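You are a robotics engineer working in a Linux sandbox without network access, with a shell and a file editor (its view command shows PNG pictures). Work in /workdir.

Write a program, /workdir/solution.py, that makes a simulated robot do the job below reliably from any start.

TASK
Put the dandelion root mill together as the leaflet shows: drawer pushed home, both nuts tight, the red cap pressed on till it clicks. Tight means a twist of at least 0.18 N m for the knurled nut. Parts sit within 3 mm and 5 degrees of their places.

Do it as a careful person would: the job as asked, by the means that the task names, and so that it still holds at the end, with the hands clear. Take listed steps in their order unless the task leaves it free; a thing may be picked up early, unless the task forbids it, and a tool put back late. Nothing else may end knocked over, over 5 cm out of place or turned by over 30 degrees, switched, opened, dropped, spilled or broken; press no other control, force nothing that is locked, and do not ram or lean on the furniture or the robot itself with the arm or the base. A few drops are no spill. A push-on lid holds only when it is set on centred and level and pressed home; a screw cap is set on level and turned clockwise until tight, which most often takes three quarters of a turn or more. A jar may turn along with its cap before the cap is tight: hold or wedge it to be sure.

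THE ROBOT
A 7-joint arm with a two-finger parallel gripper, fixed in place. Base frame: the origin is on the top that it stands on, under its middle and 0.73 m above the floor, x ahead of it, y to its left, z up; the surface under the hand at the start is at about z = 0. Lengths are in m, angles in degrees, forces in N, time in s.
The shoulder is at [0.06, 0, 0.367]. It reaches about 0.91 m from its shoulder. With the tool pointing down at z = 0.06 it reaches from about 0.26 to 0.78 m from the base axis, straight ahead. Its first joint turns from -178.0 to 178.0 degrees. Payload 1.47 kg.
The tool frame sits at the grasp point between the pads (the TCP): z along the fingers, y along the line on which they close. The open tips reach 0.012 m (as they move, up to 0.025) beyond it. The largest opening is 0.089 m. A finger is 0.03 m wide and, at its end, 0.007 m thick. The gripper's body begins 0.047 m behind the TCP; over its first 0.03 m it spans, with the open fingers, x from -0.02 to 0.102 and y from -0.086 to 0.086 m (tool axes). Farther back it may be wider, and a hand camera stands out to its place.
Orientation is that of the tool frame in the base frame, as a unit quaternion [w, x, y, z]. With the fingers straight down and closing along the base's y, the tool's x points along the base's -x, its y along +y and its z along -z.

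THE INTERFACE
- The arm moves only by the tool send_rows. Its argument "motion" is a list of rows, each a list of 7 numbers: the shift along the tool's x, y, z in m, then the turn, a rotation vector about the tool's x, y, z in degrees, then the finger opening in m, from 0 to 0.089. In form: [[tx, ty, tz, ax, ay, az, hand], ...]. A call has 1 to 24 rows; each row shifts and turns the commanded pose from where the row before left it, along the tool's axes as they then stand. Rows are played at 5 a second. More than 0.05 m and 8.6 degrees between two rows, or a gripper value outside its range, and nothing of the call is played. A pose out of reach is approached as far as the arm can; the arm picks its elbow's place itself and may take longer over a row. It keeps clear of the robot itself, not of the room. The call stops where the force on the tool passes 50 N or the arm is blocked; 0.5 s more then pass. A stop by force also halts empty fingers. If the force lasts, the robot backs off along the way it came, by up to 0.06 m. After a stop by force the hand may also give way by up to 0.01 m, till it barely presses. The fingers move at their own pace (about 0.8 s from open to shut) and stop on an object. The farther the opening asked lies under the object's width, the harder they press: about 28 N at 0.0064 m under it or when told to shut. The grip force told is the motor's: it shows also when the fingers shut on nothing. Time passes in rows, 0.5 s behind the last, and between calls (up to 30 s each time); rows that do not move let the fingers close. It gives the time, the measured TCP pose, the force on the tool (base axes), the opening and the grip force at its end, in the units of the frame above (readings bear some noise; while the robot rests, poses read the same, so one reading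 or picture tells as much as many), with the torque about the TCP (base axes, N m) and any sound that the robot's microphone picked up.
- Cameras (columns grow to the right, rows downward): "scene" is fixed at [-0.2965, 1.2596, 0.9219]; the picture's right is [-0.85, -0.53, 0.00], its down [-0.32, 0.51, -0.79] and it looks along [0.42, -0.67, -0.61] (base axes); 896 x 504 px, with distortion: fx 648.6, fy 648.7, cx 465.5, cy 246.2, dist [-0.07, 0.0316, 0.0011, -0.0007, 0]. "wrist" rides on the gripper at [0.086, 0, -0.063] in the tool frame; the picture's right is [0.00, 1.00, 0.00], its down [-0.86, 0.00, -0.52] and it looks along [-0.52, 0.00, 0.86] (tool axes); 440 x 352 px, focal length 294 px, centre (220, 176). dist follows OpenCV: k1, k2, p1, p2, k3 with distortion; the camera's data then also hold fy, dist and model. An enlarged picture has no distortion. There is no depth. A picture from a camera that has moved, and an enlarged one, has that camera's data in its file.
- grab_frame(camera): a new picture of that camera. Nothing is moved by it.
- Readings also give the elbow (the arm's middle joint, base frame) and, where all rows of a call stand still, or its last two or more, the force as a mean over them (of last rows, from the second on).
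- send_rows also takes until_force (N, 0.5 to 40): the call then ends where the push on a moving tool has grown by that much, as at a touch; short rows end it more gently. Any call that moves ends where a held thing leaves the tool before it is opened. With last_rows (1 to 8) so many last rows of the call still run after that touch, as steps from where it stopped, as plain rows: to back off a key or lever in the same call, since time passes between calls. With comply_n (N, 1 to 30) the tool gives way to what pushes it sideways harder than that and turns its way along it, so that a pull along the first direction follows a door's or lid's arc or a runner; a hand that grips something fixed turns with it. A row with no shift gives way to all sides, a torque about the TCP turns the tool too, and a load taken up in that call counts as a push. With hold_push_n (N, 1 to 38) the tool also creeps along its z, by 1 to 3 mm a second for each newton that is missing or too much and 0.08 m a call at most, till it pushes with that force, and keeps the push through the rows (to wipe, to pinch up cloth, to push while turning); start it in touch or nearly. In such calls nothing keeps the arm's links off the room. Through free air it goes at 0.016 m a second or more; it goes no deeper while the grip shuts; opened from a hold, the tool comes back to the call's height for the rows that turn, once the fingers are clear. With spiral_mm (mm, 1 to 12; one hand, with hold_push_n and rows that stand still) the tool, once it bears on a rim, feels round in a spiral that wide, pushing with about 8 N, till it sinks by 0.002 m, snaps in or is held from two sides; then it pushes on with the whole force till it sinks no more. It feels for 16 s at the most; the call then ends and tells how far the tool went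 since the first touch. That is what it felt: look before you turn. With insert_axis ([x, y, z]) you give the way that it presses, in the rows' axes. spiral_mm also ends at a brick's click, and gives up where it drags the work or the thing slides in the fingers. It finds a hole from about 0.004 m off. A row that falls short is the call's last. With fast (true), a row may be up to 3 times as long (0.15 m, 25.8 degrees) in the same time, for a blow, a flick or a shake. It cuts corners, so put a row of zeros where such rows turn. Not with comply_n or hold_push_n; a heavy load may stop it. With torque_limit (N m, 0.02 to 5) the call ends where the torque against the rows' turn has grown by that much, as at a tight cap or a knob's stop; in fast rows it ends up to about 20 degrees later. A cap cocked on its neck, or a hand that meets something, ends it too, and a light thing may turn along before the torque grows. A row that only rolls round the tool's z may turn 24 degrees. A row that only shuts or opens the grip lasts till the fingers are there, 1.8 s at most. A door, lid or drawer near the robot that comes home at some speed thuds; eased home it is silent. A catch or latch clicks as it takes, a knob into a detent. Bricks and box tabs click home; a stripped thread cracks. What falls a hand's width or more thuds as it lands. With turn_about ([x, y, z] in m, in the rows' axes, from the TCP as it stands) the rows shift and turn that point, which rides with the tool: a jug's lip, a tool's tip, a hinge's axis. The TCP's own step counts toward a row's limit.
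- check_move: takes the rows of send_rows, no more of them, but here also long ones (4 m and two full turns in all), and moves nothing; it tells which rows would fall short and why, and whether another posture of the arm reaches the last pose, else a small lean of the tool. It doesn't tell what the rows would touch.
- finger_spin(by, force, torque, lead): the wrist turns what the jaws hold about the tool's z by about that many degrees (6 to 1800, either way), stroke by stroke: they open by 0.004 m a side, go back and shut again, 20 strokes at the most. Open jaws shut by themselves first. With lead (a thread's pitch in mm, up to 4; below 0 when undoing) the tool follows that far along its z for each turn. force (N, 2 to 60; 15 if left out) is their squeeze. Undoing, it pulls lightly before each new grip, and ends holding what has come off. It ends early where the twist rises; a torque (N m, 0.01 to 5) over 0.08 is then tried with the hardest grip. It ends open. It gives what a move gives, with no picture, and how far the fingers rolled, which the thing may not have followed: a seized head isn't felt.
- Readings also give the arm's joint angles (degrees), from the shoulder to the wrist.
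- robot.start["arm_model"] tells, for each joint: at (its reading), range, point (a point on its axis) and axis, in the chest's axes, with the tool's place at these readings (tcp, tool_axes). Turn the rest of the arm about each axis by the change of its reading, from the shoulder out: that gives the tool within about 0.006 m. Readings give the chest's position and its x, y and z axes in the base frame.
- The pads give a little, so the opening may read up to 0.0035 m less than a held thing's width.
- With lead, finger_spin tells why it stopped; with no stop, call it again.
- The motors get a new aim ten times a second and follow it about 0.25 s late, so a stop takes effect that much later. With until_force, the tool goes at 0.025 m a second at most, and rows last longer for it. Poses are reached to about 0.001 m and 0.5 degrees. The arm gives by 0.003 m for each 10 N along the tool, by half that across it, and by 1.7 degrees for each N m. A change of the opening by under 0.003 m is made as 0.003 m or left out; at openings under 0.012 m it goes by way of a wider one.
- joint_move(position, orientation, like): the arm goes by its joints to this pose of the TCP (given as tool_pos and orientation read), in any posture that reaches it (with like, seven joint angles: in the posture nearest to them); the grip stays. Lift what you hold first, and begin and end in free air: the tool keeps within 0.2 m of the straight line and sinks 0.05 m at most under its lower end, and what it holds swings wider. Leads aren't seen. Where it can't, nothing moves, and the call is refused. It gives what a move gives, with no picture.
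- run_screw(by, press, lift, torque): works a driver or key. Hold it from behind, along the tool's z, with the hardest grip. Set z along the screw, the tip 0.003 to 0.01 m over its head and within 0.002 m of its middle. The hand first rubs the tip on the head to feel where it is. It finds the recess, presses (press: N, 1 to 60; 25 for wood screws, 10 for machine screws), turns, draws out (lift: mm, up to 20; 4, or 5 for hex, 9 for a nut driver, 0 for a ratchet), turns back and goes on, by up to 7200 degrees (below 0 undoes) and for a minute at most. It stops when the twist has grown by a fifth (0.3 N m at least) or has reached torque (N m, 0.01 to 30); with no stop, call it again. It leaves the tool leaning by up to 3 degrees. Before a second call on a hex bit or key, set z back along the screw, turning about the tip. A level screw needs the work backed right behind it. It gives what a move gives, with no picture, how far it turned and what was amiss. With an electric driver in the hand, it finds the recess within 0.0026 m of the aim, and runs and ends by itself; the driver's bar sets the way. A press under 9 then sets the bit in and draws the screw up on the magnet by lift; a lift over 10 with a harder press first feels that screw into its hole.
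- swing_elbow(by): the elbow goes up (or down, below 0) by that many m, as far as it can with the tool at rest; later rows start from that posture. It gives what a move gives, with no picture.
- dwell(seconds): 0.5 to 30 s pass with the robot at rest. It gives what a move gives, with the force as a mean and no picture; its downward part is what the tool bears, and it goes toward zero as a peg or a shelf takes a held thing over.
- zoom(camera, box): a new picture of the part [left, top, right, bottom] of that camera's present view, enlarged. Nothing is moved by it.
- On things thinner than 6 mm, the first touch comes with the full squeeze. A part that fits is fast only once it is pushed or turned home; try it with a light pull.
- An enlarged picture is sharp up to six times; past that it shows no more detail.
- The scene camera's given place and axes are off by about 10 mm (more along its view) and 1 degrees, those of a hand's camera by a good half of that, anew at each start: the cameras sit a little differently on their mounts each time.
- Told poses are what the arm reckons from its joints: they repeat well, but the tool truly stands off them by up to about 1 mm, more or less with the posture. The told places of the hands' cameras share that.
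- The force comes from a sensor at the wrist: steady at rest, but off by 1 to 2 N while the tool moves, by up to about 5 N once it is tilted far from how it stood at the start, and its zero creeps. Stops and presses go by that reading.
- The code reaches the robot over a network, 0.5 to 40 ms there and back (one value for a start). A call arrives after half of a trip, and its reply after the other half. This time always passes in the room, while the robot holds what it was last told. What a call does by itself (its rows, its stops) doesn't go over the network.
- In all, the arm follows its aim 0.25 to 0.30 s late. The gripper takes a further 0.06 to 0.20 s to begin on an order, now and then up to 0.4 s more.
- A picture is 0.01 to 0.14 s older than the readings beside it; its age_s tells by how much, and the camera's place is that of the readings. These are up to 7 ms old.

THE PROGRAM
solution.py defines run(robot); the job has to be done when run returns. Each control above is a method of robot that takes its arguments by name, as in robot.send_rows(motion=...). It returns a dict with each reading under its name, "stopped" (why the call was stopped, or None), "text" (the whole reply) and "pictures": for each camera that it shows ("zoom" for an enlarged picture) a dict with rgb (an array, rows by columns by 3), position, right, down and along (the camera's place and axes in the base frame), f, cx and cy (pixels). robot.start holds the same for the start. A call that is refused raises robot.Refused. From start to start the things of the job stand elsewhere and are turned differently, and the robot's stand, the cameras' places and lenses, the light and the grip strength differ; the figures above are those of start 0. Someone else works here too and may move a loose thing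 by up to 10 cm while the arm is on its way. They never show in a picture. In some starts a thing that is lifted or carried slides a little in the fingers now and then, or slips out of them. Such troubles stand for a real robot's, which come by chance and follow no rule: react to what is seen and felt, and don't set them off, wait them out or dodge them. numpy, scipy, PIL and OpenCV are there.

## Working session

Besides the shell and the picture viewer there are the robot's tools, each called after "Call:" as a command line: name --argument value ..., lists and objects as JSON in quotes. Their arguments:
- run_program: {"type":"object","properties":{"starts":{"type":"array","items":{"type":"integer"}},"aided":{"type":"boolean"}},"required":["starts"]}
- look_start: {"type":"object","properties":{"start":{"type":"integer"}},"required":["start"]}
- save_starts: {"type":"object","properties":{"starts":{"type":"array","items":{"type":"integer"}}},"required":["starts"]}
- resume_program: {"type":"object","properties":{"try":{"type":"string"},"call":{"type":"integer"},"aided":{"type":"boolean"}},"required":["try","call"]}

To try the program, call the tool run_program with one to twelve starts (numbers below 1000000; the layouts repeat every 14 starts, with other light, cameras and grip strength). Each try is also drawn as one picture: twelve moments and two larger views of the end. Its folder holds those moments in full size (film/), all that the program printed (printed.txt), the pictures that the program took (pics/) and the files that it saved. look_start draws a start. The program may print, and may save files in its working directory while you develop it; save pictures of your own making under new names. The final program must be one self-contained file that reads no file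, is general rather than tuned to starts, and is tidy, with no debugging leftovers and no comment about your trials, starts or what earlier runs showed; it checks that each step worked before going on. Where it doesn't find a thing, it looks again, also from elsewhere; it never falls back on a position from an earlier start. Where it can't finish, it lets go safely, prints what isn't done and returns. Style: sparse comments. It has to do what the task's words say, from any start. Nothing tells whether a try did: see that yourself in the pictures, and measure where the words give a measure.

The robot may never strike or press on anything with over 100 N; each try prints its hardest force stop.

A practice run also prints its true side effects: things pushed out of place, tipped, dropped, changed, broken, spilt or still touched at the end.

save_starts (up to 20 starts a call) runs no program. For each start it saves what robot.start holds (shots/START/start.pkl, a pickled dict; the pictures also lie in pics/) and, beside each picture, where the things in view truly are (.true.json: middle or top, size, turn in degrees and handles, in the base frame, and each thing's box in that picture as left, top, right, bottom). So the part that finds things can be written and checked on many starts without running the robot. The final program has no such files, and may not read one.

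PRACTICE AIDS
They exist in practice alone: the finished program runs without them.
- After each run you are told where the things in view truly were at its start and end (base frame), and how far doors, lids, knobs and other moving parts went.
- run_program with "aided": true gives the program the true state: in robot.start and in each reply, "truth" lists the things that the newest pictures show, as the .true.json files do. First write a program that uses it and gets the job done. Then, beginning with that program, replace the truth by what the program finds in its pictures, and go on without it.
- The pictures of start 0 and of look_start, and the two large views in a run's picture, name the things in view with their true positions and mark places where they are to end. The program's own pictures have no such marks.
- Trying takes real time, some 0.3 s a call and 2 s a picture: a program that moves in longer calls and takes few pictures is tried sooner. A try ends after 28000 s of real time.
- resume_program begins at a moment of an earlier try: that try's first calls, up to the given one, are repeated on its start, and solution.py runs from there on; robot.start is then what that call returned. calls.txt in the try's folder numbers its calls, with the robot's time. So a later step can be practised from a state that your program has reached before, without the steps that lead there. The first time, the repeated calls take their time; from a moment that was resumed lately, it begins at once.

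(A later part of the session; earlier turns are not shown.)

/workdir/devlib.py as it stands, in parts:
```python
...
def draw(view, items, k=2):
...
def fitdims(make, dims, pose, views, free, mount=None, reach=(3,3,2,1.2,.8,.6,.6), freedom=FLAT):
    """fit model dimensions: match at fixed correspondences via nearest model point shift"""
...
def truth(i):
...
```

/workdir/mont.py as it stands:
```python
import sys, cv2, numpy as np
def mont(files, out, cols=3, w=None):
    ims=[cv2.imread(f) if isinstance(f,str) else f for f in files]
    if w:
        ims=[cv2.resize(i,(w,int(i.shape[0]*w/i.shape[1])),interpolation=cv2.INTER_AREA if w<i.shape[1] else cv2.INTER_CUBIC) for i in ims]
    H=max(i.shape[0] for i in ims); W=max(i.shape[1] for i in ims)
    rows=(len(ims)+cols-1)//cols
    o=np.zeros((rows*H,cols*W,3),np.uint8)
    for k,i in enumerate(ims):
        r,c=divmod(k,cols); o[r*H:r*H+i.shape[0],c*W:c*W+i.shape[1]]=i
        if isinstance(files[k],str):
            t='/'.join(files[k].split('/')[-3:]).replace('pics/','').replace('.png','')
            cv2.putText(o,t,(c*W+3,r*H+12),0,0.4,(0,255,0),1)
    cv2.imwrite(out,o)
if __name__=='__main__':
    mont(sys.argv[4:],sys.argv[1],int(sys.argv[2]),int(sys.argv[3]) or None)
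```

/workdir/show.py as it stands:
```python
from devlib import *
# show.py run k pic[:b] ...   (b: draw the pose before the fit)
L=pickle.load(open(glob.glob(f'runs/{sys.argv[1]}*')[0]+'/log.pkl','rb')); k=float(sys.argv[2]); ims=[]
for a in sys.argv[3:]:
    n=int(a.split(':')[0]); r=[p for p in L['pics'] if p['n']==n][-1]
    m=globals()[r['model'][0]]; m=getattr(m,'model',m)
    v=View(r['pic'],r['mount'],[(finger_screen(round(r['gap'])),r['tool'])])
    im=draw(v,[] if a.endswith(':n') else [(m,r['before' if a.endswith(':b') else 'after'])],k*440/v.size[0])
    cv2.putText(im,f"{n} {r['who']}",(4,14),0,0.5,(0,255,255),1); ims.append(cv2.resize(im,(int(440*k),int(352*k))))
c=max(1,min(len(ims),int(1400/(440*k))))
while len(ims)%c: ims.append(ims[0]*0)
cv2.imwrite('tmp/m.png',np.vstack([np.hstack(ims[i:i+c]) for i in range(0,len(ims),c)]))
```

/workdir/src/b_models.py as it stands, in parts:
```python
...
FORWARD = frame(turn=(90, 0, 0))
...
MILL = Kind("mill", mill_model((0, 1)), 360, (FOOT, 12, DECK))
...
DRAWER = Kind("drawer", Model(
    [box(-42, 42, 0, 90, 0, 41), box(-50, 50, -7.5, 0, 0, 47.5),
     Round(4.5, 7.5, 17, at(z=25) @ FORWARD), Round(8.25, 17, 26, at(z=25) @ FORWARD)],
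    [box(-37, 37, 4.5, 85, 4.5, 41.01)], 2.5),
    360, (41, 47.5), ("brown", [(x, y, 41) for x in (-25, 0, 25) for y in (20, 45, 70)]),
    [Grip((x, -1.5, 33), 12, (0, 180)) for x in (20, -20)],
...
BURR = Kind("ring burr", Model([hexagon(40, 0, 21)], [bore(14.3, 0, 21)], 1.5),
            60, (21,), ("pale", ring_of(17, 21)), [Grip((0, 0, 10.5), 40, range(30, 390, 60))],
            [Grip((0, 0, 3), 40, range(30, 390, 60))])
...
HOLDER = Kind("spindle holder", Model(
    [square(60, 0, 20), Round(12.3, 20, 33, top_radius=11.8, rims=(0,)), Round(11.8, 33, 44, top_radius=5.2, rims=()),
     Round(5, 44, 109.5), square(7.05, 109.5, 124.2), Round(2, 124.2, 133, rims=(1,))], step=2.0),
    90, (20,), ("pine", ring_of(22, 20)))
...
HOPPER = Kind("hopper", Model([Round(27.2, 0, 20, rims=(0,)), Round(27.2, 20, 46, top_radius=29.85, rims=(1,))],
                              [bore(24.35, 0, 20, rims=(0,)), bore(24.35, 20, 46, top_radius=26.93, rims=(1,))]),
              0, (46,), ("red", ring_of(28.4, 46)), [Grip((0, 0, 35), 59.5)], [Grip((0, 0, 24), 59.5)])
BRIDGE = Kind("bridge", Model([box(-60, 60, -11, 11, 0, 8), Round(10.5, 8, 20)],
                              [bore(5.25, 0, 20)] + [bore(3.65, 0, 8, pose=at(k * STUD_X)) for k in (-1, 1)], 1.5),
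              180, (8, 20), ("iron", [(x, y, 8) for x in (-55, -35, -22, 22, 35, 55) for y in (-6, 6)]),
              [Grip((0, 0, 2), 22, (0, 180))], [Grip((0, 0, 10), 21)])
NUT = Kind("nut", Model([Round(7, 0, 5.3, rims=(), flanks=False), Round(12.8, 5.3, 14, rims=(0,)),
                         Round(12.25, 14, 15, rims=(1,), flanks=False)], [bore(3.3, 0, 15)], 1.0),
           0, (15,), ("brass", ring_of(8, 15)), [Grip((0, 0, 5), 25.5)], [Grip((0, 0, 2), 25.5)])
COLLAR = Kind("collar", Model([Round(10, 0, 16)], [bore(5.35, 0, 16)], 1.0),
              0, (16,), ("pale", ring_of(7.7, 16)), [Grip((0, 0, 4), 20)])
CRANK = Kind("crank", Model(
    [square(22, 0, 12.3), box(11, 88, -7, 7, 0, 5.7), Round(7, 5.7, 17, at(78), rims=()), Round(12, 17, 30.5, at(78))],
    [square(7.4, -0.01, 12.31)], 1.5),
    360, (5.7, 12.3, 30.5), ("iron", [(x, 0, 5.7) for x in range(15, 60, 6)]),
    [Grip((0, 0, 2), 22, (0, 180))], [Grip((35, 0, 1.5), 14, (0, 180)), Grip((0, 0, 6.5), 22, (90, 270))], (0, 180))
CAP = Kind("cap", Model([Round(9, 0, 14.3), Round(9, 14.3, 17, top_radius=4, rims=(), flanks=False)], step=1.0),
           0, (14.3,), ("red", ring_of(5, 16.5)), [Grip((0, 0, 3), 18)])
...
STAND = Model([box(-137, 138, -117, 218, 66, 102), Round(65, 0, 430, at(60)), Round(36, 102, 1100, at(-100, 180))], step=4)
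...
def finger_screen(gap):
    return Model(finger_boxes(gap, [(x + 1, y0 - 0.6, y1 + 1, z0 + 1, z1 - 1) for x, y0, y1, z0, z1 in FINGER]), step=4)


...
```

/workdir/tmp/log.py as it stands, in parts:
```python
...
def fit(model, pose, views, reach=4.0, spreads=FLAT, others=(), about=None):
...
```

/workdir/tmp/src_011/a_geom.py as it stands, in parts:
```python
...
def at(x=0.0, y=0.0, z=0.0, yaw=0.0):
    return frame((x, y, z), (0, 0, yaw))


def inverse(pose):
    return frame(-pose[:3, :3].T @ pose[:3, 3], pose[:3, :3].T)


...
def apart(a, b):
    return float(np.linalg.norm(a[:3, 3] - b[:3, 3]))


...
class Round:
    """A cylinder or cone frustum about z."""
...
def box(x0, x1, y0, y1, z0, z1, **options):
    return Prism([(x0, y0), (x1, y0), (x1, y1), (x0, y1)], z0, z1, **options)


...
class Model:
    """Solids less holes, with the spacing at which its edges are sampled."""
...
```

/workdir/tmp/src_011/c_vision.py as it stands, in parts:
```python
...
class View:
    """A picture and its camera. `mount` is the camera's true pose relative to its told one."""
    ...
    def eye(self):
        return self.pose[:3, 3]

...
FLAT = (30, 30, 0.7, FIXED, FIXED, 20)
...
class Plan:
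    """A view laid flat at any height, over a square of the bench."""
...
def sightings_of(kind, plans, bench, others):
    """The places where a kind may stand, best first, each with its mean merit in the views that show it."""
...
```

```bash
cd /workdir && cat runs/012_start14/log.txt | cut -c1-260 | head -30; cat runs/012_start15/log.txt | cut -c1-230
```

```text
0 == finding the mill (t=0 real=0)
18 mill [371.7 430 0.3] -90.0 mount [-0.3 0.3 -4.4] [0.1 -0.2 -0.3]
18 == finding the parts (t=47 real=51)
18 find
52 send_r11 m=[-136.7 144.8 282.] F=[0.3 -0.2 -0.2] Tz=-0.01 g=0.0 out of reach, approached as far as the arm can: row 3 (row 3: the arm is stretched; short by 0.004 m and 3.0 degrees)
52 TROUBLE the arm didn't get where it was sent (None)
52 recover
53 == finding the parts (t=123 real=125)
53 find
55 send_r14 m=[-136.9 142.5 285.9] F=[0.5 0 0] Tz=-0.01 g=0.0 out of reach, approached as far as the arm can: row 2 (row 2: the arm is stretched; short by 0.026 m and 7.0 degrees)
55 TROUBLE the arm didn't get where it was sent (None)
55 recover
56 == finding the parts (t=126 real=126)
56 find
58 send_r14 m=[-138.7 133.3 290.6] F=[0.5 -0.2 -0.3] Tz=-0.01 g=0.0 out of reach, approached as far as the arm can: row 2 (row 2: the arm is stretched; short by 0.018 m and 5.0 degrees)
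58 TROUBLE the arm didn't get where it was sent (None)
58 recover
59 == finding the parts (t=129 real=128)
59 find
61 send_r13 m=[-139.2 130.3 294.7] F=[0.5 -0.1 -0.4] Tz=-0.01 g=0.0 out of reach, approached as far as the arm can: row 2 (row 2: the arm is stretched; short by 0.026 m and 7.0 degrees)
61 TROUBLE the arm didn't get where it was sent (None)
61 recover
62 == finding the parts (t=131 real=130)
62 find
64 send_r13 m=[-140.3 125.9 298.4] F=[0.4 -0.2 -0.4] Tz=-0.01 g=0.0 out of reach, approached as far as the arm can: row 2 (row 2: the arm is stretched; short by 0.024 m and 6.0 degrees)
64 TROUBLE the arm didn't get where it was sent (None)
64 recover
65 == finding the parts (t=134 real=132)
65 find
67 send_r13 m=[-141.2 121.8 301.3] F=[0.8 -0.4 -0.1] Tz=-0.01 g=0.0 out of reach, approached as far as the arm can: row 2 (row 2: the arm is stretched; short by 0.024 m and 6.0 degrees)
0 == finding the mill (t=0 real=0)
24 mill [526.7 0.8 -0.9] -45.3 mount [-0.3 8.7 2.6] [-0.2 -0.2 0.1]
24 == finding the parts (t=53 real=59)
24 find
40 found
40 == the drawer in its slot (t=75 real=102)
46 inspect True pic 46 share 0.52 [-2.4 -1.3 0.5] [0 0 -0.3]
50 grip [19.9 1.5 58.] gap 11.1 q [16.2 -7.]
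54 hold True pic 54 share 0.60 [14.7 1.3 59.2] turn [1.2 -9.6 0.5] gap 10.8 q [7.4 -139.6]
55 mill pic 55 share 0.00 [0 0 0] yaw -0.0 lean 0.0
57 send_r24 until=6 m=[25.3 -142.7 82.1] F=[-0.6 -0.7 -0.6] Tz=0.09 g=11.1 F!
58 TROUBLE the drawer caught on its way in
58 recover
59 put_aside
64 hold True pic 64 share 0.66 [16.4 0.6 58.9] turn [0.1 2. 0.1] gap 10.8 q [169.4 113.2]
65 send_r7 until=4 m=[-287.6 27.7 65.3] F=[0.1 -0.4 1.2] Tz=0.01 g=10.8 F!
69 == the drawer in its slot (t=161 real=163)
74 inspect True pic 74 share 0.55 [1.8 -0.3 0.9] [0 0 2.7]
78 grip [-19.7 -1.5 58.1] gap 10.8 q [-11.4 -102.6]
84 hold True pic 84 share 0.68 [-18.7 -1.9 58.4] turn [-0.2 -0.5 0.3] gap 10.8 q [-41.5 22.8]
85 mill pic 85 share 0.94 [0.8 -0.2 0] yaw -0.2 lean 0.0
89 send_r4 until=3 m=[18.4 -90.6 70.2] F=[-0.6 0.1 0.5] Tz=0.09 g=11.1 F!
91 == the drawer pushed home (t=204 real=197)
99 send_r16 until=14.858580637078683 m=[0.4 -93.4 53.8] F=[0.4 -0.8 -0.2] Tz=0.01 g=0.0 F!
102 send_r12 until=37.64532530214209 m=[0.3 -93. 54.1] F=[0.3 -18.2 5.9] Tz=0.02 g=0.0 
103 dwell m=[0.3 -93. 54.1] F=[0.3 -18.3 5.9] Tz=0.02 g=0.0 
105 seen pic 105 share 0.82 [1. -48.6 9.4] yaw -0.4 lean 0.4
105 == the ring burr (t=229 real=217)
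109 inspect True pic 109 share 0.90 [-0.1 1.5 -0.5] [0 0 0]
113 grip [-0.4 0 34.8] gap 40.0 q [-1.2 -11.1]
117 hold True pic 117 share 0.96 [-1.3 0.7 35.3] turn [-0.1 0 0.4] gap 40.0 q [0.7 16.1]
121 send_r12 until=4 m=[0.8 0.7 109.2] F=[-0.4 0.1 0.3] Tz=0.02 g=40.0 F!
122 lowered [0.1 -0.5 73.9] yaw 60.0 lean 0.1
125 seen pic 125 share 0.91 [0.4 0.1 74.3] yaw 60.0 lean 0.0
125 == the spindle (t=260 real=244)
129 inspect True pic 129 share 0.88 [-0.3 0.5 -1.9] [0 0 0]
133 grip [-0.5 0 103.2] gap 10.0 q [9.9 -37.7]
137 hold True pic 137 share 0.80 [-0.1 0.8 103.] turn [0.3 0.7 0.2] gap 10.0 q [10.2 -44.3]
144 lowered [0.5 -0.3 65.2] yaw 90.2 lean 0.2
147 seen pic 147 share 0.88 [0.1 -0.6 65.] yaw 89.4 lean 0.2
147 == the hopper (t=293 real=269)
151 inspect True pic 151 share 0.87 [0.7 -0.4 0.3] [0 0 0]
155 grip [-0.1 0 55.1] gap 58.9 q [2.7 13.8]
159 hold True pic 159 share 0.89 [-0.5 0.6 55.9] turn [0.1 0.1 0] gap 58.9 q [15. 1.7]
168 lowered [-0.9 -0.2 85.4] yaw 45.0 lean 0.1
171 seen pic 171 share 0.92 [-0.6 0.3 83.1] yaw 44.3 lean 0.1
171 == the bridge (t=337 real=309)
175 inspect True pic 175 share 0.91 [0.9 0 -1.2] [0 0 0.2]
179 grip [0.1 0 26.3] gap 21.9 q [3.5 47.2]
183 hold True pic 183 share 0.88 [0.3 -0.3 26.6] turn [0 -0.1 0.4] gap 21.9 q [8.5 46.5]
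189 send_r6 until=4 m=[-0.1 0 154.2] F=[0.6 -0.1 0.3] Tz=0.02 g=21.9 F!
190 lowered [0.2 0.3 127.5] yaw 180.0 lean 0.2
193 seen pic 193 share 0.88 [0.5 0.3 128.5] yaw 179.9 lean 0.0
193 == the left nut (t=374 real=347)
197 inspect True pic 197 share 0.89 [0.2 1.2 -1.2] [0 0 0]
201 grip [0.8 0 30.1] gap 25.9 q [-16.3 137.8]
206 hold True pic 206 share 0.99 [2.2 0.6 30.2] turn [-0.1 0.2 0] gap 25.9 q [15.8 5.9]
207 mill pic 207 share 0.76 [-0.5 -0.6 -0.1] yaw -0.1 lean 0.0
210 send_r17 until=4 m=[-48.8 -1.1 179.5] F=[-0.1 -0.5 0] Tz=0.01 g=25.9 F!
211 hold True pic 211 share 0.97 [2.1 0.9 30.3] turn [-0.1 -0.2 0] gap 25.9 q [15.5 6.3]
212 send_r1 hold_=10,spira=4 m=[-47.9 -0.5 170.6] F=[0.1 -0.1 0.1] Tz=0.0 g=25.1 the tool went since the first touch: [0.0013, 0.0, -0.0016] | stopped in row 1: it sank and bears again, or is held from two sides; the commanded pos
213 lowered [-46.1 0.1 140.3] yaw -152.3 lean 0.6
214 finger by=720.0,force=15,torqu=0.28,lead=1.0 m=[-48.2 -0.4 167.4] F=[0.6 0.1 0.4] Tz=0.03 g=38.1 fingers rolled: 720.0 | strokes: 6
215 mill pic 215 share 0.71 [-0.4 -0.7 0] yaw -0.1 lean 0.0
216 nut pic 216 share 0.90 3.89
216 == the left nut run down (t=462 real=424)
218 nut pic 218 share 0.90 3.82
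219 finger by=864.0,force=15,torqu=0.28,lead=1.0 m=[-48.1 -0.5 163.6] F=[0.6 0.5 -0.1] Tz=0.02 g=38.1 fingers rolled: 864.0 | strokes: 6
221 nut pic 221 share 0.89 1.74
222 finger by=410.1470024708137,force=15,torqu=0.28,lead=1.0 m=[-48.2 -0.6 163.5] F=[0.8 0 0.2] Tz=0.02 g=38.1 fingers rolled: 410.0 | strokes: 4
224 nut pic 224 share 0.91 0.44
224 == the right nut (t=552 real=508)
228 inspect False pic 228 nofit [0 0 0] [0 0 0]
228 find
258 found ('nut', '[-61.1 -145.6 1.1] yaw 57.5 lean 0.0')
263 inspect True pic 263 share 0.79 [1.2 0.5 -1.1] [0 0 0]
267 grip [-0.3 0 30.1] gap 25.9 q [-3.1 32.5]
271 hold True pic 271 share 0.98 [0 0.7 29.9] turn [0.1 0.2 0] gap 25.9 q [-14.4 -6.7]
275 send_r17 until=4 m=[46.4 0.8 178.9] F=[0.8 0.4 0.1] Tz=0.03 g=25.9 F!
276 hold True pic 276 share 0.97 [0.1 0.6 29.8] turn [0.1 -0.1 0] gap 25.9 q [-13.8 -7.3]
277 send_r1 hold_=10,spira=4 m=[45.5 -0.6 170.8] F=[0.8 0.3 0.8] Tz=0.02 g=25.1 the tool went since the first touch: [-0.0013, -0.0002, -0.0013] | stopped in row 1: it sank and bears again, or is held from two sides; the commanded
278 lowered [46.1 -0.8 140.9] yaw 120.6 lean 0.9
279 finger by=720.0,force=15,torqu=0.28,lead=1.0 m=[45.6 -0.2 169.3] F=[1.2 0.4 0.7] Tz=0.03 g=38.3 fingers rolled: 720.0 | strokes: 5
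281 nut pic 281 share 0.89 3.76
281 == both nuts tight (t=674 real=619)
282 finger by=900.0,force=15,torqu=0.28,lead=1.0 m=[45.2 -0.6 167.1] F=[1.1 0.3 0.6] Tz=0.02 g=38.3 fingers rolled: 900.0 | strokes: 6
283 finger by=900.0,force=15,torqu=0.28,lead=1.0 m=[45.9 -0.4 165.7] F=[0.9 0.4 0.4] Tz=0.02 g=38.3 fingers rolled: 510.0 | strokes: 5 | stopped: the twist at the wrist rose to the torque asked for
285 nut pic 285 share 0.93 -0.02
291 finger by=900.0,force=15,torqu=0.28,lead=1.0 m=[-47.9 -1.1 162.9] F=[0.9 0.4 0.3] Tz=0.02 g=38.3 fingers rolled: 685.0 | strokes: 9 | stopped: the twist at the wrist rose to the torque asked for
293 nut pic 293 share 0.92 0.06
300 finger by=900.0,force=15,torqu=0.28,lead=1.0 m=[45.2 -0.5 165.7] F=[0.7 0.4 0.3] Tz=0.02 g=38.3 fingers rolled: 73.0 | strokes: 3 | stopped: the twist at the wrist rose to the torque asked for
302 nut pic 302 share 0.91 -0.02
303 == the collar (t=906 real=872)
307 inspect True pic 307 share 0.97 [-0.5 0.2 -0.5] [0 0 0]
311 grip [0 0 29.4] gap 19.7 q [2.9 1.7]
315 hold True pic 315 share 0.91 [-0.2 0.7 29.6] turn [-0.1 -0.1 0] gap 19.7 q [-4.5 -1.3]
317 tip pic 317 share 0.84 [-0.2 -0.3 66.1] yaw -1.1 lean 0.0
321 send_r14 until=4 m=[-0.2 0.2 177.6] F=[0.8 0.1 1.] Tz=0.02 g=19.7 F!
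322 lowered [-0.1 0 147.9] yaw 15.1 lean 0.3
325 seen pic 325 share 0.99 [0.2 0.4 148.2] yaw 15.1 lean 0.1
325 == the crank (t=940 real=908)
329 inspect True pic 329 share 0.88 [-0.4 0.4 0] [0 0 -0.3]
333 grip [0.1 0 27.2] gap 21.9 q [-9.8 -8.5]
337 hold True pic 337 share 0.84 [-0.1 0.1 27.6] turn [-0.2 -0.6 0.1] gap 21.9 q [-12.3 44.]
339 tip pic 339 share 0.00 [-0.2 -0.5 66.1] yaw 0.0 lean 0.0
342 send_r24 until=4 m=[-0.7 -0.1 192.2] F=[0.6 0.4 0.8] Tz=0.02 g=21.9 F!
343 lowered [-0.4 -0.1 164.5] yaw -0.2 lean 0.2
344 send_r1 torqu=0.6 m=[-0.7 -0.1 192.2] F=[0.7 0.3 0.4] Tz=0.02 g=21.9 
347 seen pic 347 share 0.66 [1. 0.5 163.6] yaw -0.2 lean 0.4
347 == the cap (t=973 real=945)
351 inspect True pic 351 share 1.00 [0.5 -0.4 -1.2] [0 0 0]
355 grip [-0.1 0 28.] gap 17.5 q [-5.8 -10.8]
359 hold True pic 359 share 0.98 [-0.8 0.8 28.5] turn [0 -0.1 0] gap 17.5 q [-11.5 -0.4]
361 tip pic 361 share 0.95 [1.6 0 66.1] yaw -0.2 lean 0.0
364 send_r14 until=4 m=[1.1 1.5 208.2] F=[0.7 0.3 1.] Tz=0.02 g=17.5 F!
365 lowered [0.9 0.4 179.7] yaw 60.3 lean 0.3
366 send_r10 hold_=37 m=[2.9 3.4 202.6] F=[-9.6 -9.7 36.3] Tz=0.05 g=17.5 heard: snap
369 seen pic 369 share 0.98 [1.9 0.3 179.] yaw 60.2 lean 0.9
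369 == the cap pressed on (t=1004 real=992)
373 send_r14 until=4 m=[2.5 0.7 221.8] F=[0.8 0.4 0.9] Tz=0.02 g=0.0 F!
374 send_r18 until=40 m=[2.5 1.6 221.3] F=[-10.8 -9.7 33.4] Tz=0.05 g=0.0 
375 TROUBLE the cap didn't click
375 recover
376 == the cap pressed on (t=1017 real=1009)
380 send_r15 until=4 m=[1.6 -0.2 221.7] F=[0.7 0.3 0.8] Tz=0.03 g=0.0 F!
381 send_r18 until=40 m=[2.3 1.1 221.1] F=[-11.7 -10.7 35.3] Tz=0.05 g=0.0 
382 TROUBLE the cap didn't click
382 recover
383 == the cap pressed on (t=1029 real=1025)
387 send_r14 until=4 m=[1.9 0.4 221.7] F=[0.6 0.3 1.] Tz=0.02 g=0.0 F!
388 send_r18 until=40 m=[2.4 1.5 221.3] F=[-11.8 -10.6 35.4] Tz=0.04 g=0.0 
389 TROUBLE the cap didn't click
389 recover
390 == the cap pressed on (t=1042 real=1041)
394 send_r15 until=4 m=[1.5 0.3 221.5] F=[0.7 0.3 1.1] Tz=0.03 g=0.0 F!
395 send_r18 until=40 m=[2. 2. 221.3] F=[-11.3 -10.5 35.6] Tz=0.04 g=0.0 
396 TROUBLE the cap didn't click
396 recover
397 == the cap pressed on (t=1054 real=1057)
401 send_r14 until=4 m=[2.2 0.5 221.5] F=[0.8 0.4 0.7] Tz=0.04 g=0.0 F!
402 send_r18 until=40 m=[2.7 1.8 221.2] F=[-9.5 -9.2 34.2] Tz=0.04 g=0.0 
403 TROUBLE the cap didn't click
403 recover
404 == the cap pressed on (t=1066 real=1072)
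408 send_r14 until=4 m=[1.4 0.6 221.6] F=[0.7 0.4 1.] Tz=0.03 g=0.0 F!
409 send_r18 until=40 m=[1.5 1.5 221.3] F=[-12. -10.5 35.1] Tz=0.04 g=0.0 
410 TROUBLE the cap didn't click
411 end t 1079.0 real 1087
```

```bash
cd /workdir && cat >> devlib.py <<'E'
KINDS=[DRAWER,HOLDER,HOPPER,BRIDGE,CRANK,BURR,NUT,COLLAR,CAP]
def load(run):
    d=glob.glob(f'/workdir/runs/{run}*')[0]; L=pickle.load(open(d+'/log.pkl','rb')); L['layout']=int(d.split('start')[1])%14
    L['views']={e['n']:View(e['pic'],L['mount'],[(finger_screen(round(e['gap'])),e['tool'])]) for e in L.get('extra',[])}
    return L
E
cat > tmp/s4.py <<'E'
from devlib import *
L=load(sys.argv[1]); vs=list(L['views'].values())[:5]; T=truth(L['layout'])
plans=[Plan(v,v.eye,420) for v in vs]; col=np.median([np.median(v.image[:250],(0,1)) for v in vs],0); print(col)
others=[(STAND,np.eye(4)),(MILL.model,L['mill'])]
for k in KINDS:
    f=sightings_of(k,plans,col,others)
    print(k.name,[(round(m,2),round(min(apart(p,q) for kk,q in T if kk is k))) for m,p in f[:5]], [inverse(L['mill'])[:2]@np.r_[p[:3,3],1] for m,p in f[:3] if min(apart(p,q) for kk,q in T if kk is k)>8])
    for m,p in f[:2 if k is NUT else 1]:
        if m>.52: others.append((k.model,p))
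ims=[draw(v,[],1) for v in vs]; ims.append(ims[0]*0)
cv2.imwrite('tmp/m.png',np.vstack([np.hstack(ims[:3]),np.hstack(ims[3:6])]))
E
./py tmp/s4.py 012_start14; cp tmp/m.png tmp/m2.png; ./py tmp/s4.py 012_start15; python3 -c "
import cv2,numpy as np
cv2.imwrite('tmp/m.png',cv2.resize(np.vstack([cv2.imread('tmp/m2.png'),cv2.imread('tmp/m.png')]),None,fx=.9,fy=.9,interpolation=cv2.INTER_AREA))"
```

```text
[163.45 154.09 130.26]
drawer [(0.56, 3), (0.47, 4), (0.43, 68), (0.42, 61), (0.42, 91)] [array([-210.89, -128.89])]
spindle holder [(0.54, 1), (0.54, 0)] []
hopper [(0.59, 1)] []
bridge [(0.62, 0)] []
crank [(0.48, 2), (0.48, 1), (0.34, 71), (0.22, 584)] [array([  80.61, -207.24])]
ring burr [(0.56, 0)] []
nut [(0.84, 1), (0.81, 1), (0.42, 836), (0.33, 591), (0.32, 833)] [array([-518.33, -125.59])]
collar [(0.71, 0)] []
cap [(0.82, 2), (0.49, 979), (0.33, 943), (0.32, 206), (0.26, 613)] [array([ 647.05, -292.78]), array([ 619.66, -258.75])]
[182.23 164.08 141.74]
drawer [(0.62, 5), (0.46, 62), (0.41, 66), (0.4, 94), (0.24, 32)] [array([-291.02,   68.84]), array([-328.07,  144.77])]
spindle holder [(0.59, 2), (0.39, 296)] [array([-160.63,  353.32])]
hopper [(0.81, 2)] []
bridge [(0.71, 2)] []
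crank [(0.66, 2), (0.37, 77), (0.37, 75), (0.34, 628), (0.33, 686)] [array([ 223.89, -177.86]), array([ 221.62, -179.66])]
ring burr [(0.83, 3)] []
nut [(0.77, 2), (0.71, 1), (0.37, 244), (0.37, 376), (0.34, 457)] [array([-158.97,   79.22])]
collar [(0.94, 3), (0.25, 242)] [array([ -58.09, -141.69])]
cap [(0.82, 1), (0.42, 449), (0.33, 524)] [array([181.12, 266.45]), array([-511.3 ,  -15.54])]
```

View /workdir/tmp/m.png

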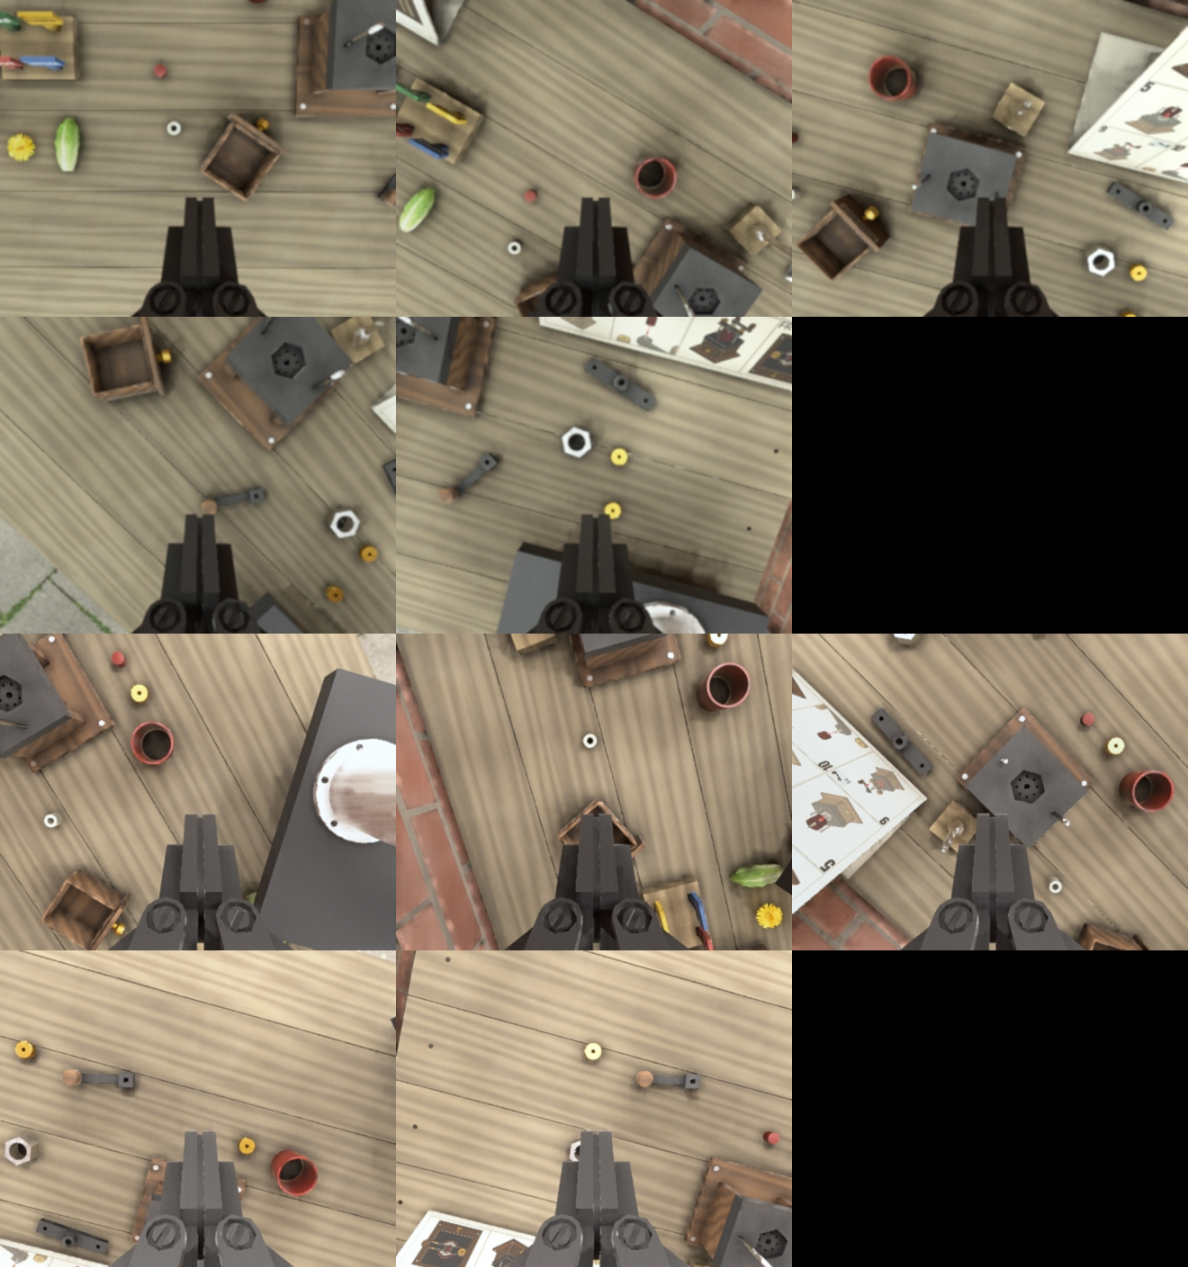

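```bash
cd /workdir && cat > tmp/s5.py <<'E'
from devlib import *
L=load('012_start15')
print([(p['n'],p['pic']['rgb'].shape[:2],round(p['pic']['f'])) for p in L['pics']][:40])
print(list(L['views']))
E
./py tmp/s5.py; ls runs/012_start15/pics | wc -l; ls runs/012_start15/pics | sed -n 1,400p | tr '\n' ' ' | cut -c1-1500; sed -n 224,262p runs/012_start15/calls.txt | tr '\n' ';'
```

```text
[(46, (352, 440), 448), (54, (352, 440), 301), (55, (352, 440), 294), (64, (352, 440), 297), (74, (352, 440), 502), (84, (352, 440), 380), (85, (352, 440), 294), (105, (352, 440), 696), (109, (352, 440), 801), (117, (352, 440), 577), (118, (352, 440), 294), (125, (352, 440), 946), (129, (352, 440), 654), (137, (352, 440), 400), (138, (352, 440), 294), (147, (352, 440), 865), (151, (352, 440), 655), (159, (352, 440), 444), (160, (352, 440), 294), (171, (352, 440), 752), (175, (352, 440), 438), (183, (352, 440), 319), (184, (352, 440), 294), (193, (352, 440), 474), (197, (352, 440), 1085), (206, (352, 440), 802), (207, (352, 440), 294), (211, (352, 440), 797), (215, (352, 440), 294), (216, (352, 440), 873), (217, (352, 440), 294), (218, (352, 440), 872), (220, (352, 440), 294), (221, (352, 440), 846), (223, (352, 440), 294), (224, (352, 440), 850), (263, (352, 440), 1080), (271, (352, 440), 808), (272, (352, 440), 294), (276, (352, 440), 807)]
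[28, 31, 34, 37, 40, 232, 235, 238, 241, 245, 248, 251, 254, 258]
174
000_scene.json 000_scene.png 000_wrist.json 000_wrist.png 001_scene.json 001_scene.png 006_wrist.json 006_wrist.png 010_wrist.json 010_wrist.png 015_wrist.json 015_wrist.png 020_wrist.json 020_wrist.png 025_wrist.json 025_wrist.png 030_wrist.json 030_wrist.png 035_wrist.json 035_wrist.png 039_wrist.json 039_wrist.png 042_wrist.json 042_wrist.png 046_wrist.json 046_wrist.png 049_wrist.json 049_wrist.png 056_zoom.json 056_zoom.png 066_zoom.json 066_zoom.png 067_wrist.json 067_wrist.png 078_zoom.json 078_zoom.png 091_zoom.json 091_zoom.png 103_zoom.json 103_zoom.png 104_wrist.json 104_wrist.png 127_zoom.json 127_zoom.png 131_zoom.json 131_zoom.png 140_zoom.json 140_zoom.png 141_wrist.json 141_wrist.png 149_zoom.json 149_zoom.png 154_zoom.json 154_zoom.png 162_zoom.json 162_zoom.png 163_wrist.json 163_wrist.png 173_zoom.json 173_zoom.png 178_zoom.json 178_zoom.png 186_zoom.json 186_zoom.png 187_wrist.json 187_wrist.png 200_zoom.json 200_zoom.png 204_zoom.json 204_zoom.png 213_zoom.json 213_zoom.png 214_wrist.json 214_wrist.png 224_zoom.json 224_zoom.png 228_zoom.json 228_zoom.png 238_zoom.json 238_zoom.png 239_wrist.json 239_wrist.png 243_zoom.json 243_zoom.png 249_wrist.json 249_wrist.png 250_zoom.json 250_zoom.png 251_wrist.json 251_wrist.png 252_zoom.json 252_zoom.png 255_wrist.json 255_wrist.png 256_zoom.json 256_zoom.png 259_wrist.json 259_wrist.png 260_zoom.json 260_zoom.png 264_zoom.json 264_zoom.png 268_wrist.json 268_wrist.png 271_wrist.json 271_wrist.png 274_wrist.json 
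224 552.3 s zoom;225 556.9 s send_rows;226 557.9 s dwell;227 559.1 s send_rows;228 559.1 s zoom;229 560.5 s send_rows;230 562.4 s send_rows;231 563.4 s dwell;232 563.5 s grab_frame;233 565.3 s send_rows;234 566.3 s dwell;235 566.3 s grab_frame;236 568.7 s send_rows;237 569.7 s dwell;238 569.7 s grab_frame;239 572.1 s send_rows;240 573.1 s dwell;241 573.1 s grab_frame;242 579.0 s send_rows;243 579.9 s send_rows;244 580.9 s dwell;245 580.9 s grab_frame;246 583.5 s send_rows;247 584.5 s dwell;248 584.5 s grab_frame;249 587.2 s send_rows;250 588.2 s dwell;251 588.2 s grab_frame;252 590.6 s send_rows;253 591.6 s dwell;254 591.6 s grab_frame;255 594.2 s send_rows;256 595.1 s swing_elbow;257 596.1 s dwell;258 596.1 s grab_frame;259 600.7 s send_rows;260 601.6 s swing_elbow;261 602.6 s dwell;262 604.1 s send_rows;
```

```bash
cd /workdir/runs/012_start15/pics && python3 /workdir/mont.py /workdir/tmp/m.png 4 330 264_zoom.png 268_wrist.png 271_wrist.png 274_wrist.png 056_zoom.png 066_zoom.png 067_wrist.png 078_zoom.png; cd /workdir; cat > tmp/s5.py <<'E'
from devlib import *
L=load('012_start15'); s=L['states'][224]
for t in s['things']: print(None if t['place'] is None else t['place'][:3,3], t['fitted'])
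E
./py tmp/s5.py
```

```text
[526.68   0.77  -0.87] False
[491.14 -34.4    8.83] True
[629.41  68.78  -1.98] False
[526.28   1.12  81.16] True
[526.45   0.92 127.05] True
[ 494.03 -243.23   -0.03] False
[526.11   0.86  72.96] True
[492.87  34.14 135.03] True
[ 604.87 -360.23    0.22] False
[469.69 169.59   0.01] False
[424.01 -97.56  -0.19] False
[526.62   0.54  65.13] True
```

View /workdir/tmp/m.png

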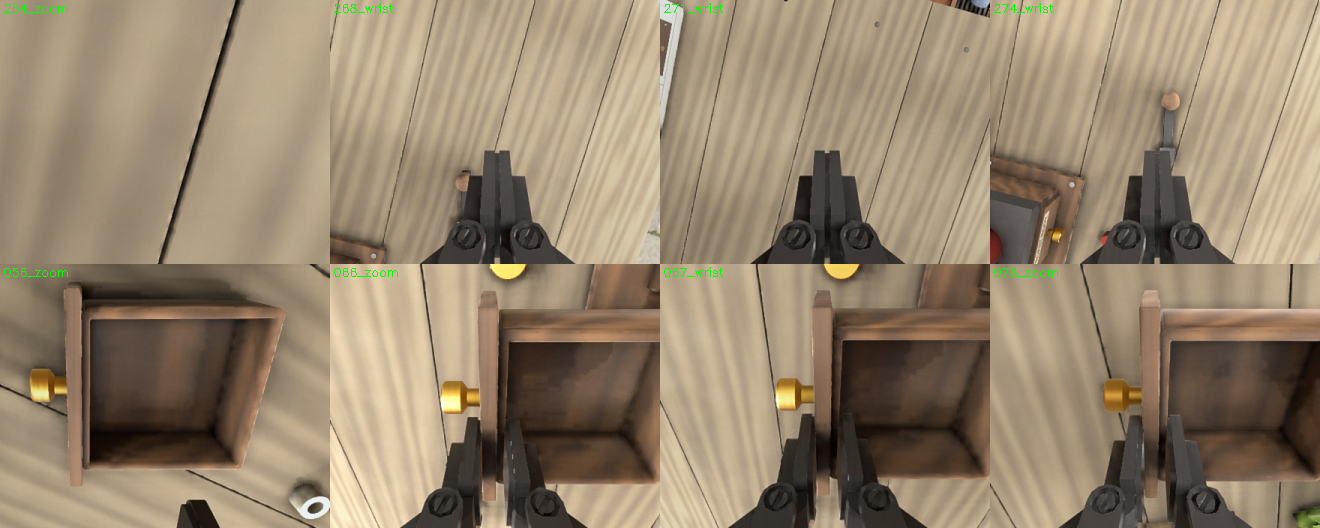

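```bash
cd /workdir && ./py show.py 012_start15 1.05 46 54 64 74 84 105
```

```text
(no output)
```

View /workdir/tmp/m.png

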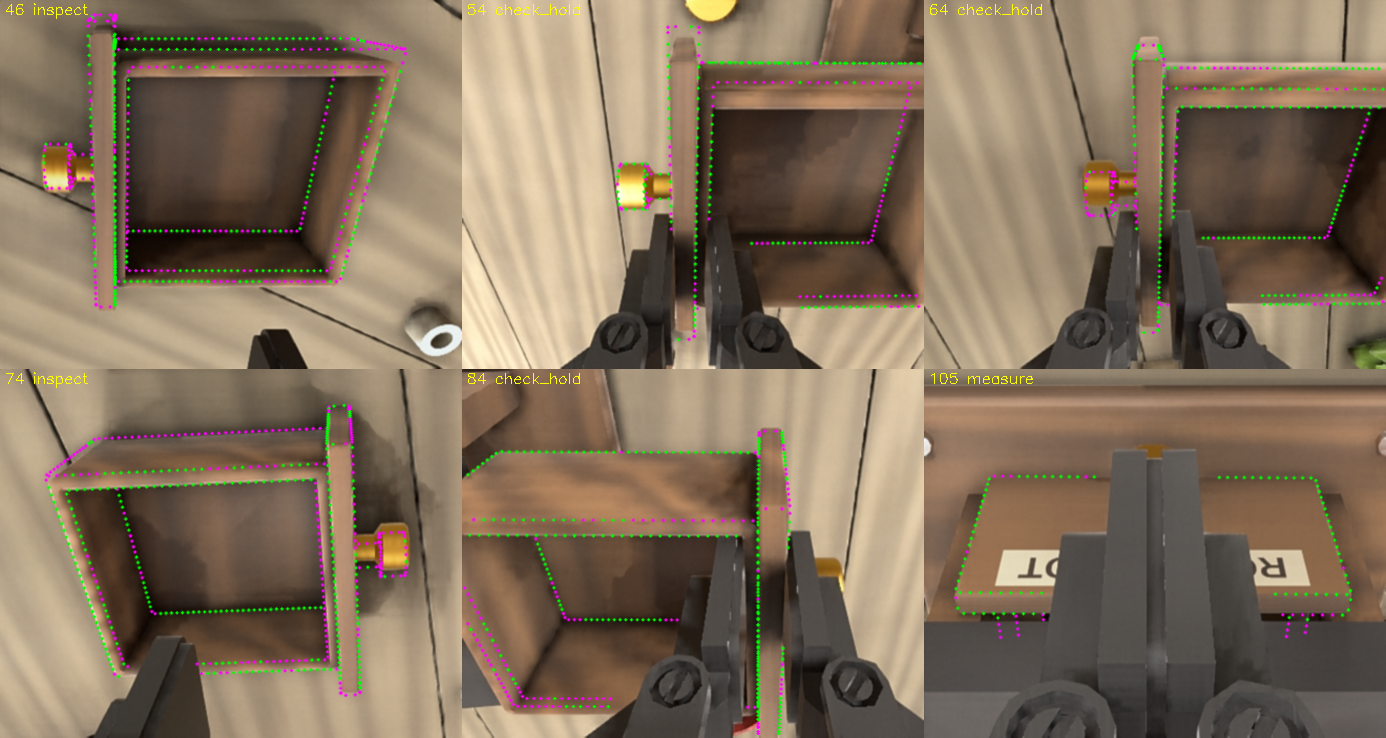

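```bash
cd /workdir && cat > tmp/d5.py <<'E'
from devlib import *
def get(run,n):
    L=load(run); r=[p for p in L['pics'] if p['n']==n][-1]
    return r,View(r['pic'],r['mount'],[(finger_screen(round(r['gap'])),r['tool'])])
def make(d):
    return Model([box(-d['w'],d['w'],0,d['l'],0,d['h']),box(-d['fw'],d['fw'],-d['ft'],0,0,d['fh']),
      Round(d['r1'],7.5,d['k0'],at(z=d['kz'])@FORWARD,rims=()),Round(d['r2'],d['k0'],d['k1'],at(z=d['kz'])@FORWARD)],
      [box(-d['iw'],d['iw'],d['i0'],d['i1'],d['fl'],d['h']+.01)],2.0)
D=dict(w=42,l=90,h=41,fw=50,ft=7.5,fh=47.5,r1=4.5,r2=8.25,k0=17,k1=26,kz=25,iw=37,i0=4.5,i1=85,fl=4.5)
if __name__=='__main__':
  ims=[]
  for run,n in (('012_start15',46),('012_start15',54),('012_start15',74),('012_start15',84),('011',41),('011',50)):
    r,v=get(run,n); m=make(D); sp=FLAT if r['who']=='inspect' else (3,3,.5,.5,.5,1)
    res=sorted((fit(m,r['before']@at(x,y),[v],2,sp) for x in (-6,-3,0,3,6) for y in (-3,0,3)),key=lambda f:-f[1])
    print(n,[((inverse(r['before'])@p)[:2,3].round(1).tolist(),round(s,2)) for p,s in res[:9:2]])
    d,p=fitdims(make,D,res[0][0],[v],list(D),reach=(1.5,1.2,.8,.6),freedom=(1,1,.1,1e-4,1e-4,1))
    ims.append(draw(v,[(m,res[0][0])],1.05))
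  cv2.imwrite('tmp/m.png',np.vstack([np.hstack(ims[:3]),np.hstack(ims[3:6])]))
E
./py tmp/d5.py
```

```text
46 [([2.8, -0.0], 0.54), ([5.1, -0.1], 0.5), ([-2.1, -0.0], 0.45), ([2.5, -3.1], 0.4), ([-4.9, -2.9], 0.35)]
{'w': 41.99, 'l': 91.34, 'h': 38.54, 'fw': 49.38, 'ft': 7.29, 'fh': 45.53, 'r1': 5.51, 'r2': 10.08, 'k0': 17.49, 'k1': 26.75, 'kz': 23.45, 'iw': 37.44, 'i0': 4.02, 'i1': 86.01, 'fl': 2.7} [341.7  308.69   1.17] [  -0.     -0.   -108.95]
54 [([4.6, 0.1], 0.55), ([3.4, 1.4], 0.46), ([0.1, 1.2], 0.42), ([4.5, -3.5], 0.4), ([4.5, -3.6], 0.35)]
{'w': 42.44, 'l': 90.0, 'h': 40.38, 'fw': 49.87, 'ft': 6.72, 'fh': 48.74, 'r1': 5.19, 'r2': 6.23, 'k0': 17.64, 'k1': 27.19, 'kz': 22.08, 'iw': 37.29, 'i0': 4.22, 'i1': 85.28, 'fl': 3.0} [ 425.44 -106.51   65.02] [ -6.11   1.9  -45.33]
74 [([0.1, -0.0], 0.56), ([-4.8, 0.0], 0.48), ([-0.3, -2.7], 0.45), ([2.6, -2.9], 0.38), ([-2.2, -2.8], 0.36)]
{'w': 42.07, 'l': 91.17, 'h': 39.33, 'fw': 49.75, 'ft': 7.19, 'fh': 45.5, 'r1': 4.18, 'r2': 7.37, 'k0': 17.89, 'k1': 26.55, 'kz': 24.78, 'iw': 37.18, 'i0': 4.1, 'i1': 85.9, 'fl': 3.08} [356.   204.79   0.9 ] [  0.     0.   126.81]
84 [([0.8, 0.5], 0.66), ([-3.2, 0.5], 0.61), ([5.8, 0.3], 0.51), ([1.0, -3.6], 0.47), ([1.2, 2.3], 0.46)]
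{'w': 41.02, 'l': 88.98, 'h': 42.02, 'fw': 49.8, 'ft': 6.84, 'fh': 47.94, 'r1': 4.5, 'r2': 8.25, 'k0': 17.0, 'k1': 26.0, 'kz': 25.0, 'iw': 36.92, 'i0': 3.86, 'i1': 83.72, 'fl': 6.32} [ 422.54 -104.47   64.83] [ -4.98   2.91 -45.57]
41 [([0.1, -0.0], 0.67), ([-4.7, -0.0], 0.61), ([5.1, -0.0], 0.57), ([-0.3, -2.8], 0.48), ([2.6, -2.9], 0.4)]
{'w': 41.96, 'l': 90.63, 'h': 40.29, 'fw': 50.5, 'ft': 7.06, 'fh': 47.36, 'r1': 4.59, 'r2': 8.25, 'k0': 17.68, 'k1': 26.41, 'kz': 23.63, 'iw': 37.1, 'i0': 4.02, 'i1': 85.49, 'fl': 3.91} [275.61 354.24   1.75] [  0.     0.   126.92]
50 [([1.3, -0.7], 0.62), ([1.5, -0.8], 0.59), ([1.3, -0.8], 0.58), ([1.4, 3.2], 0.48), ([-3.5, -1.8], 0.45)]
{'w': 41.12, 'l': 89.69, 'h': 41.9, 'fw': 49.84, 'ft': 6.72, 'fh': 48.67, 'r1': 4.5, 'r2': 7.32, 'k0': 17.0, 'k1': 26.93, 'kz': 25.15, 'iw': 36.96, 'i0': 4.6, 'i1': 85.28, 'fl': 4.46} [422.57 222.04  67.64] [-5.59  0.49 -0.45]
```

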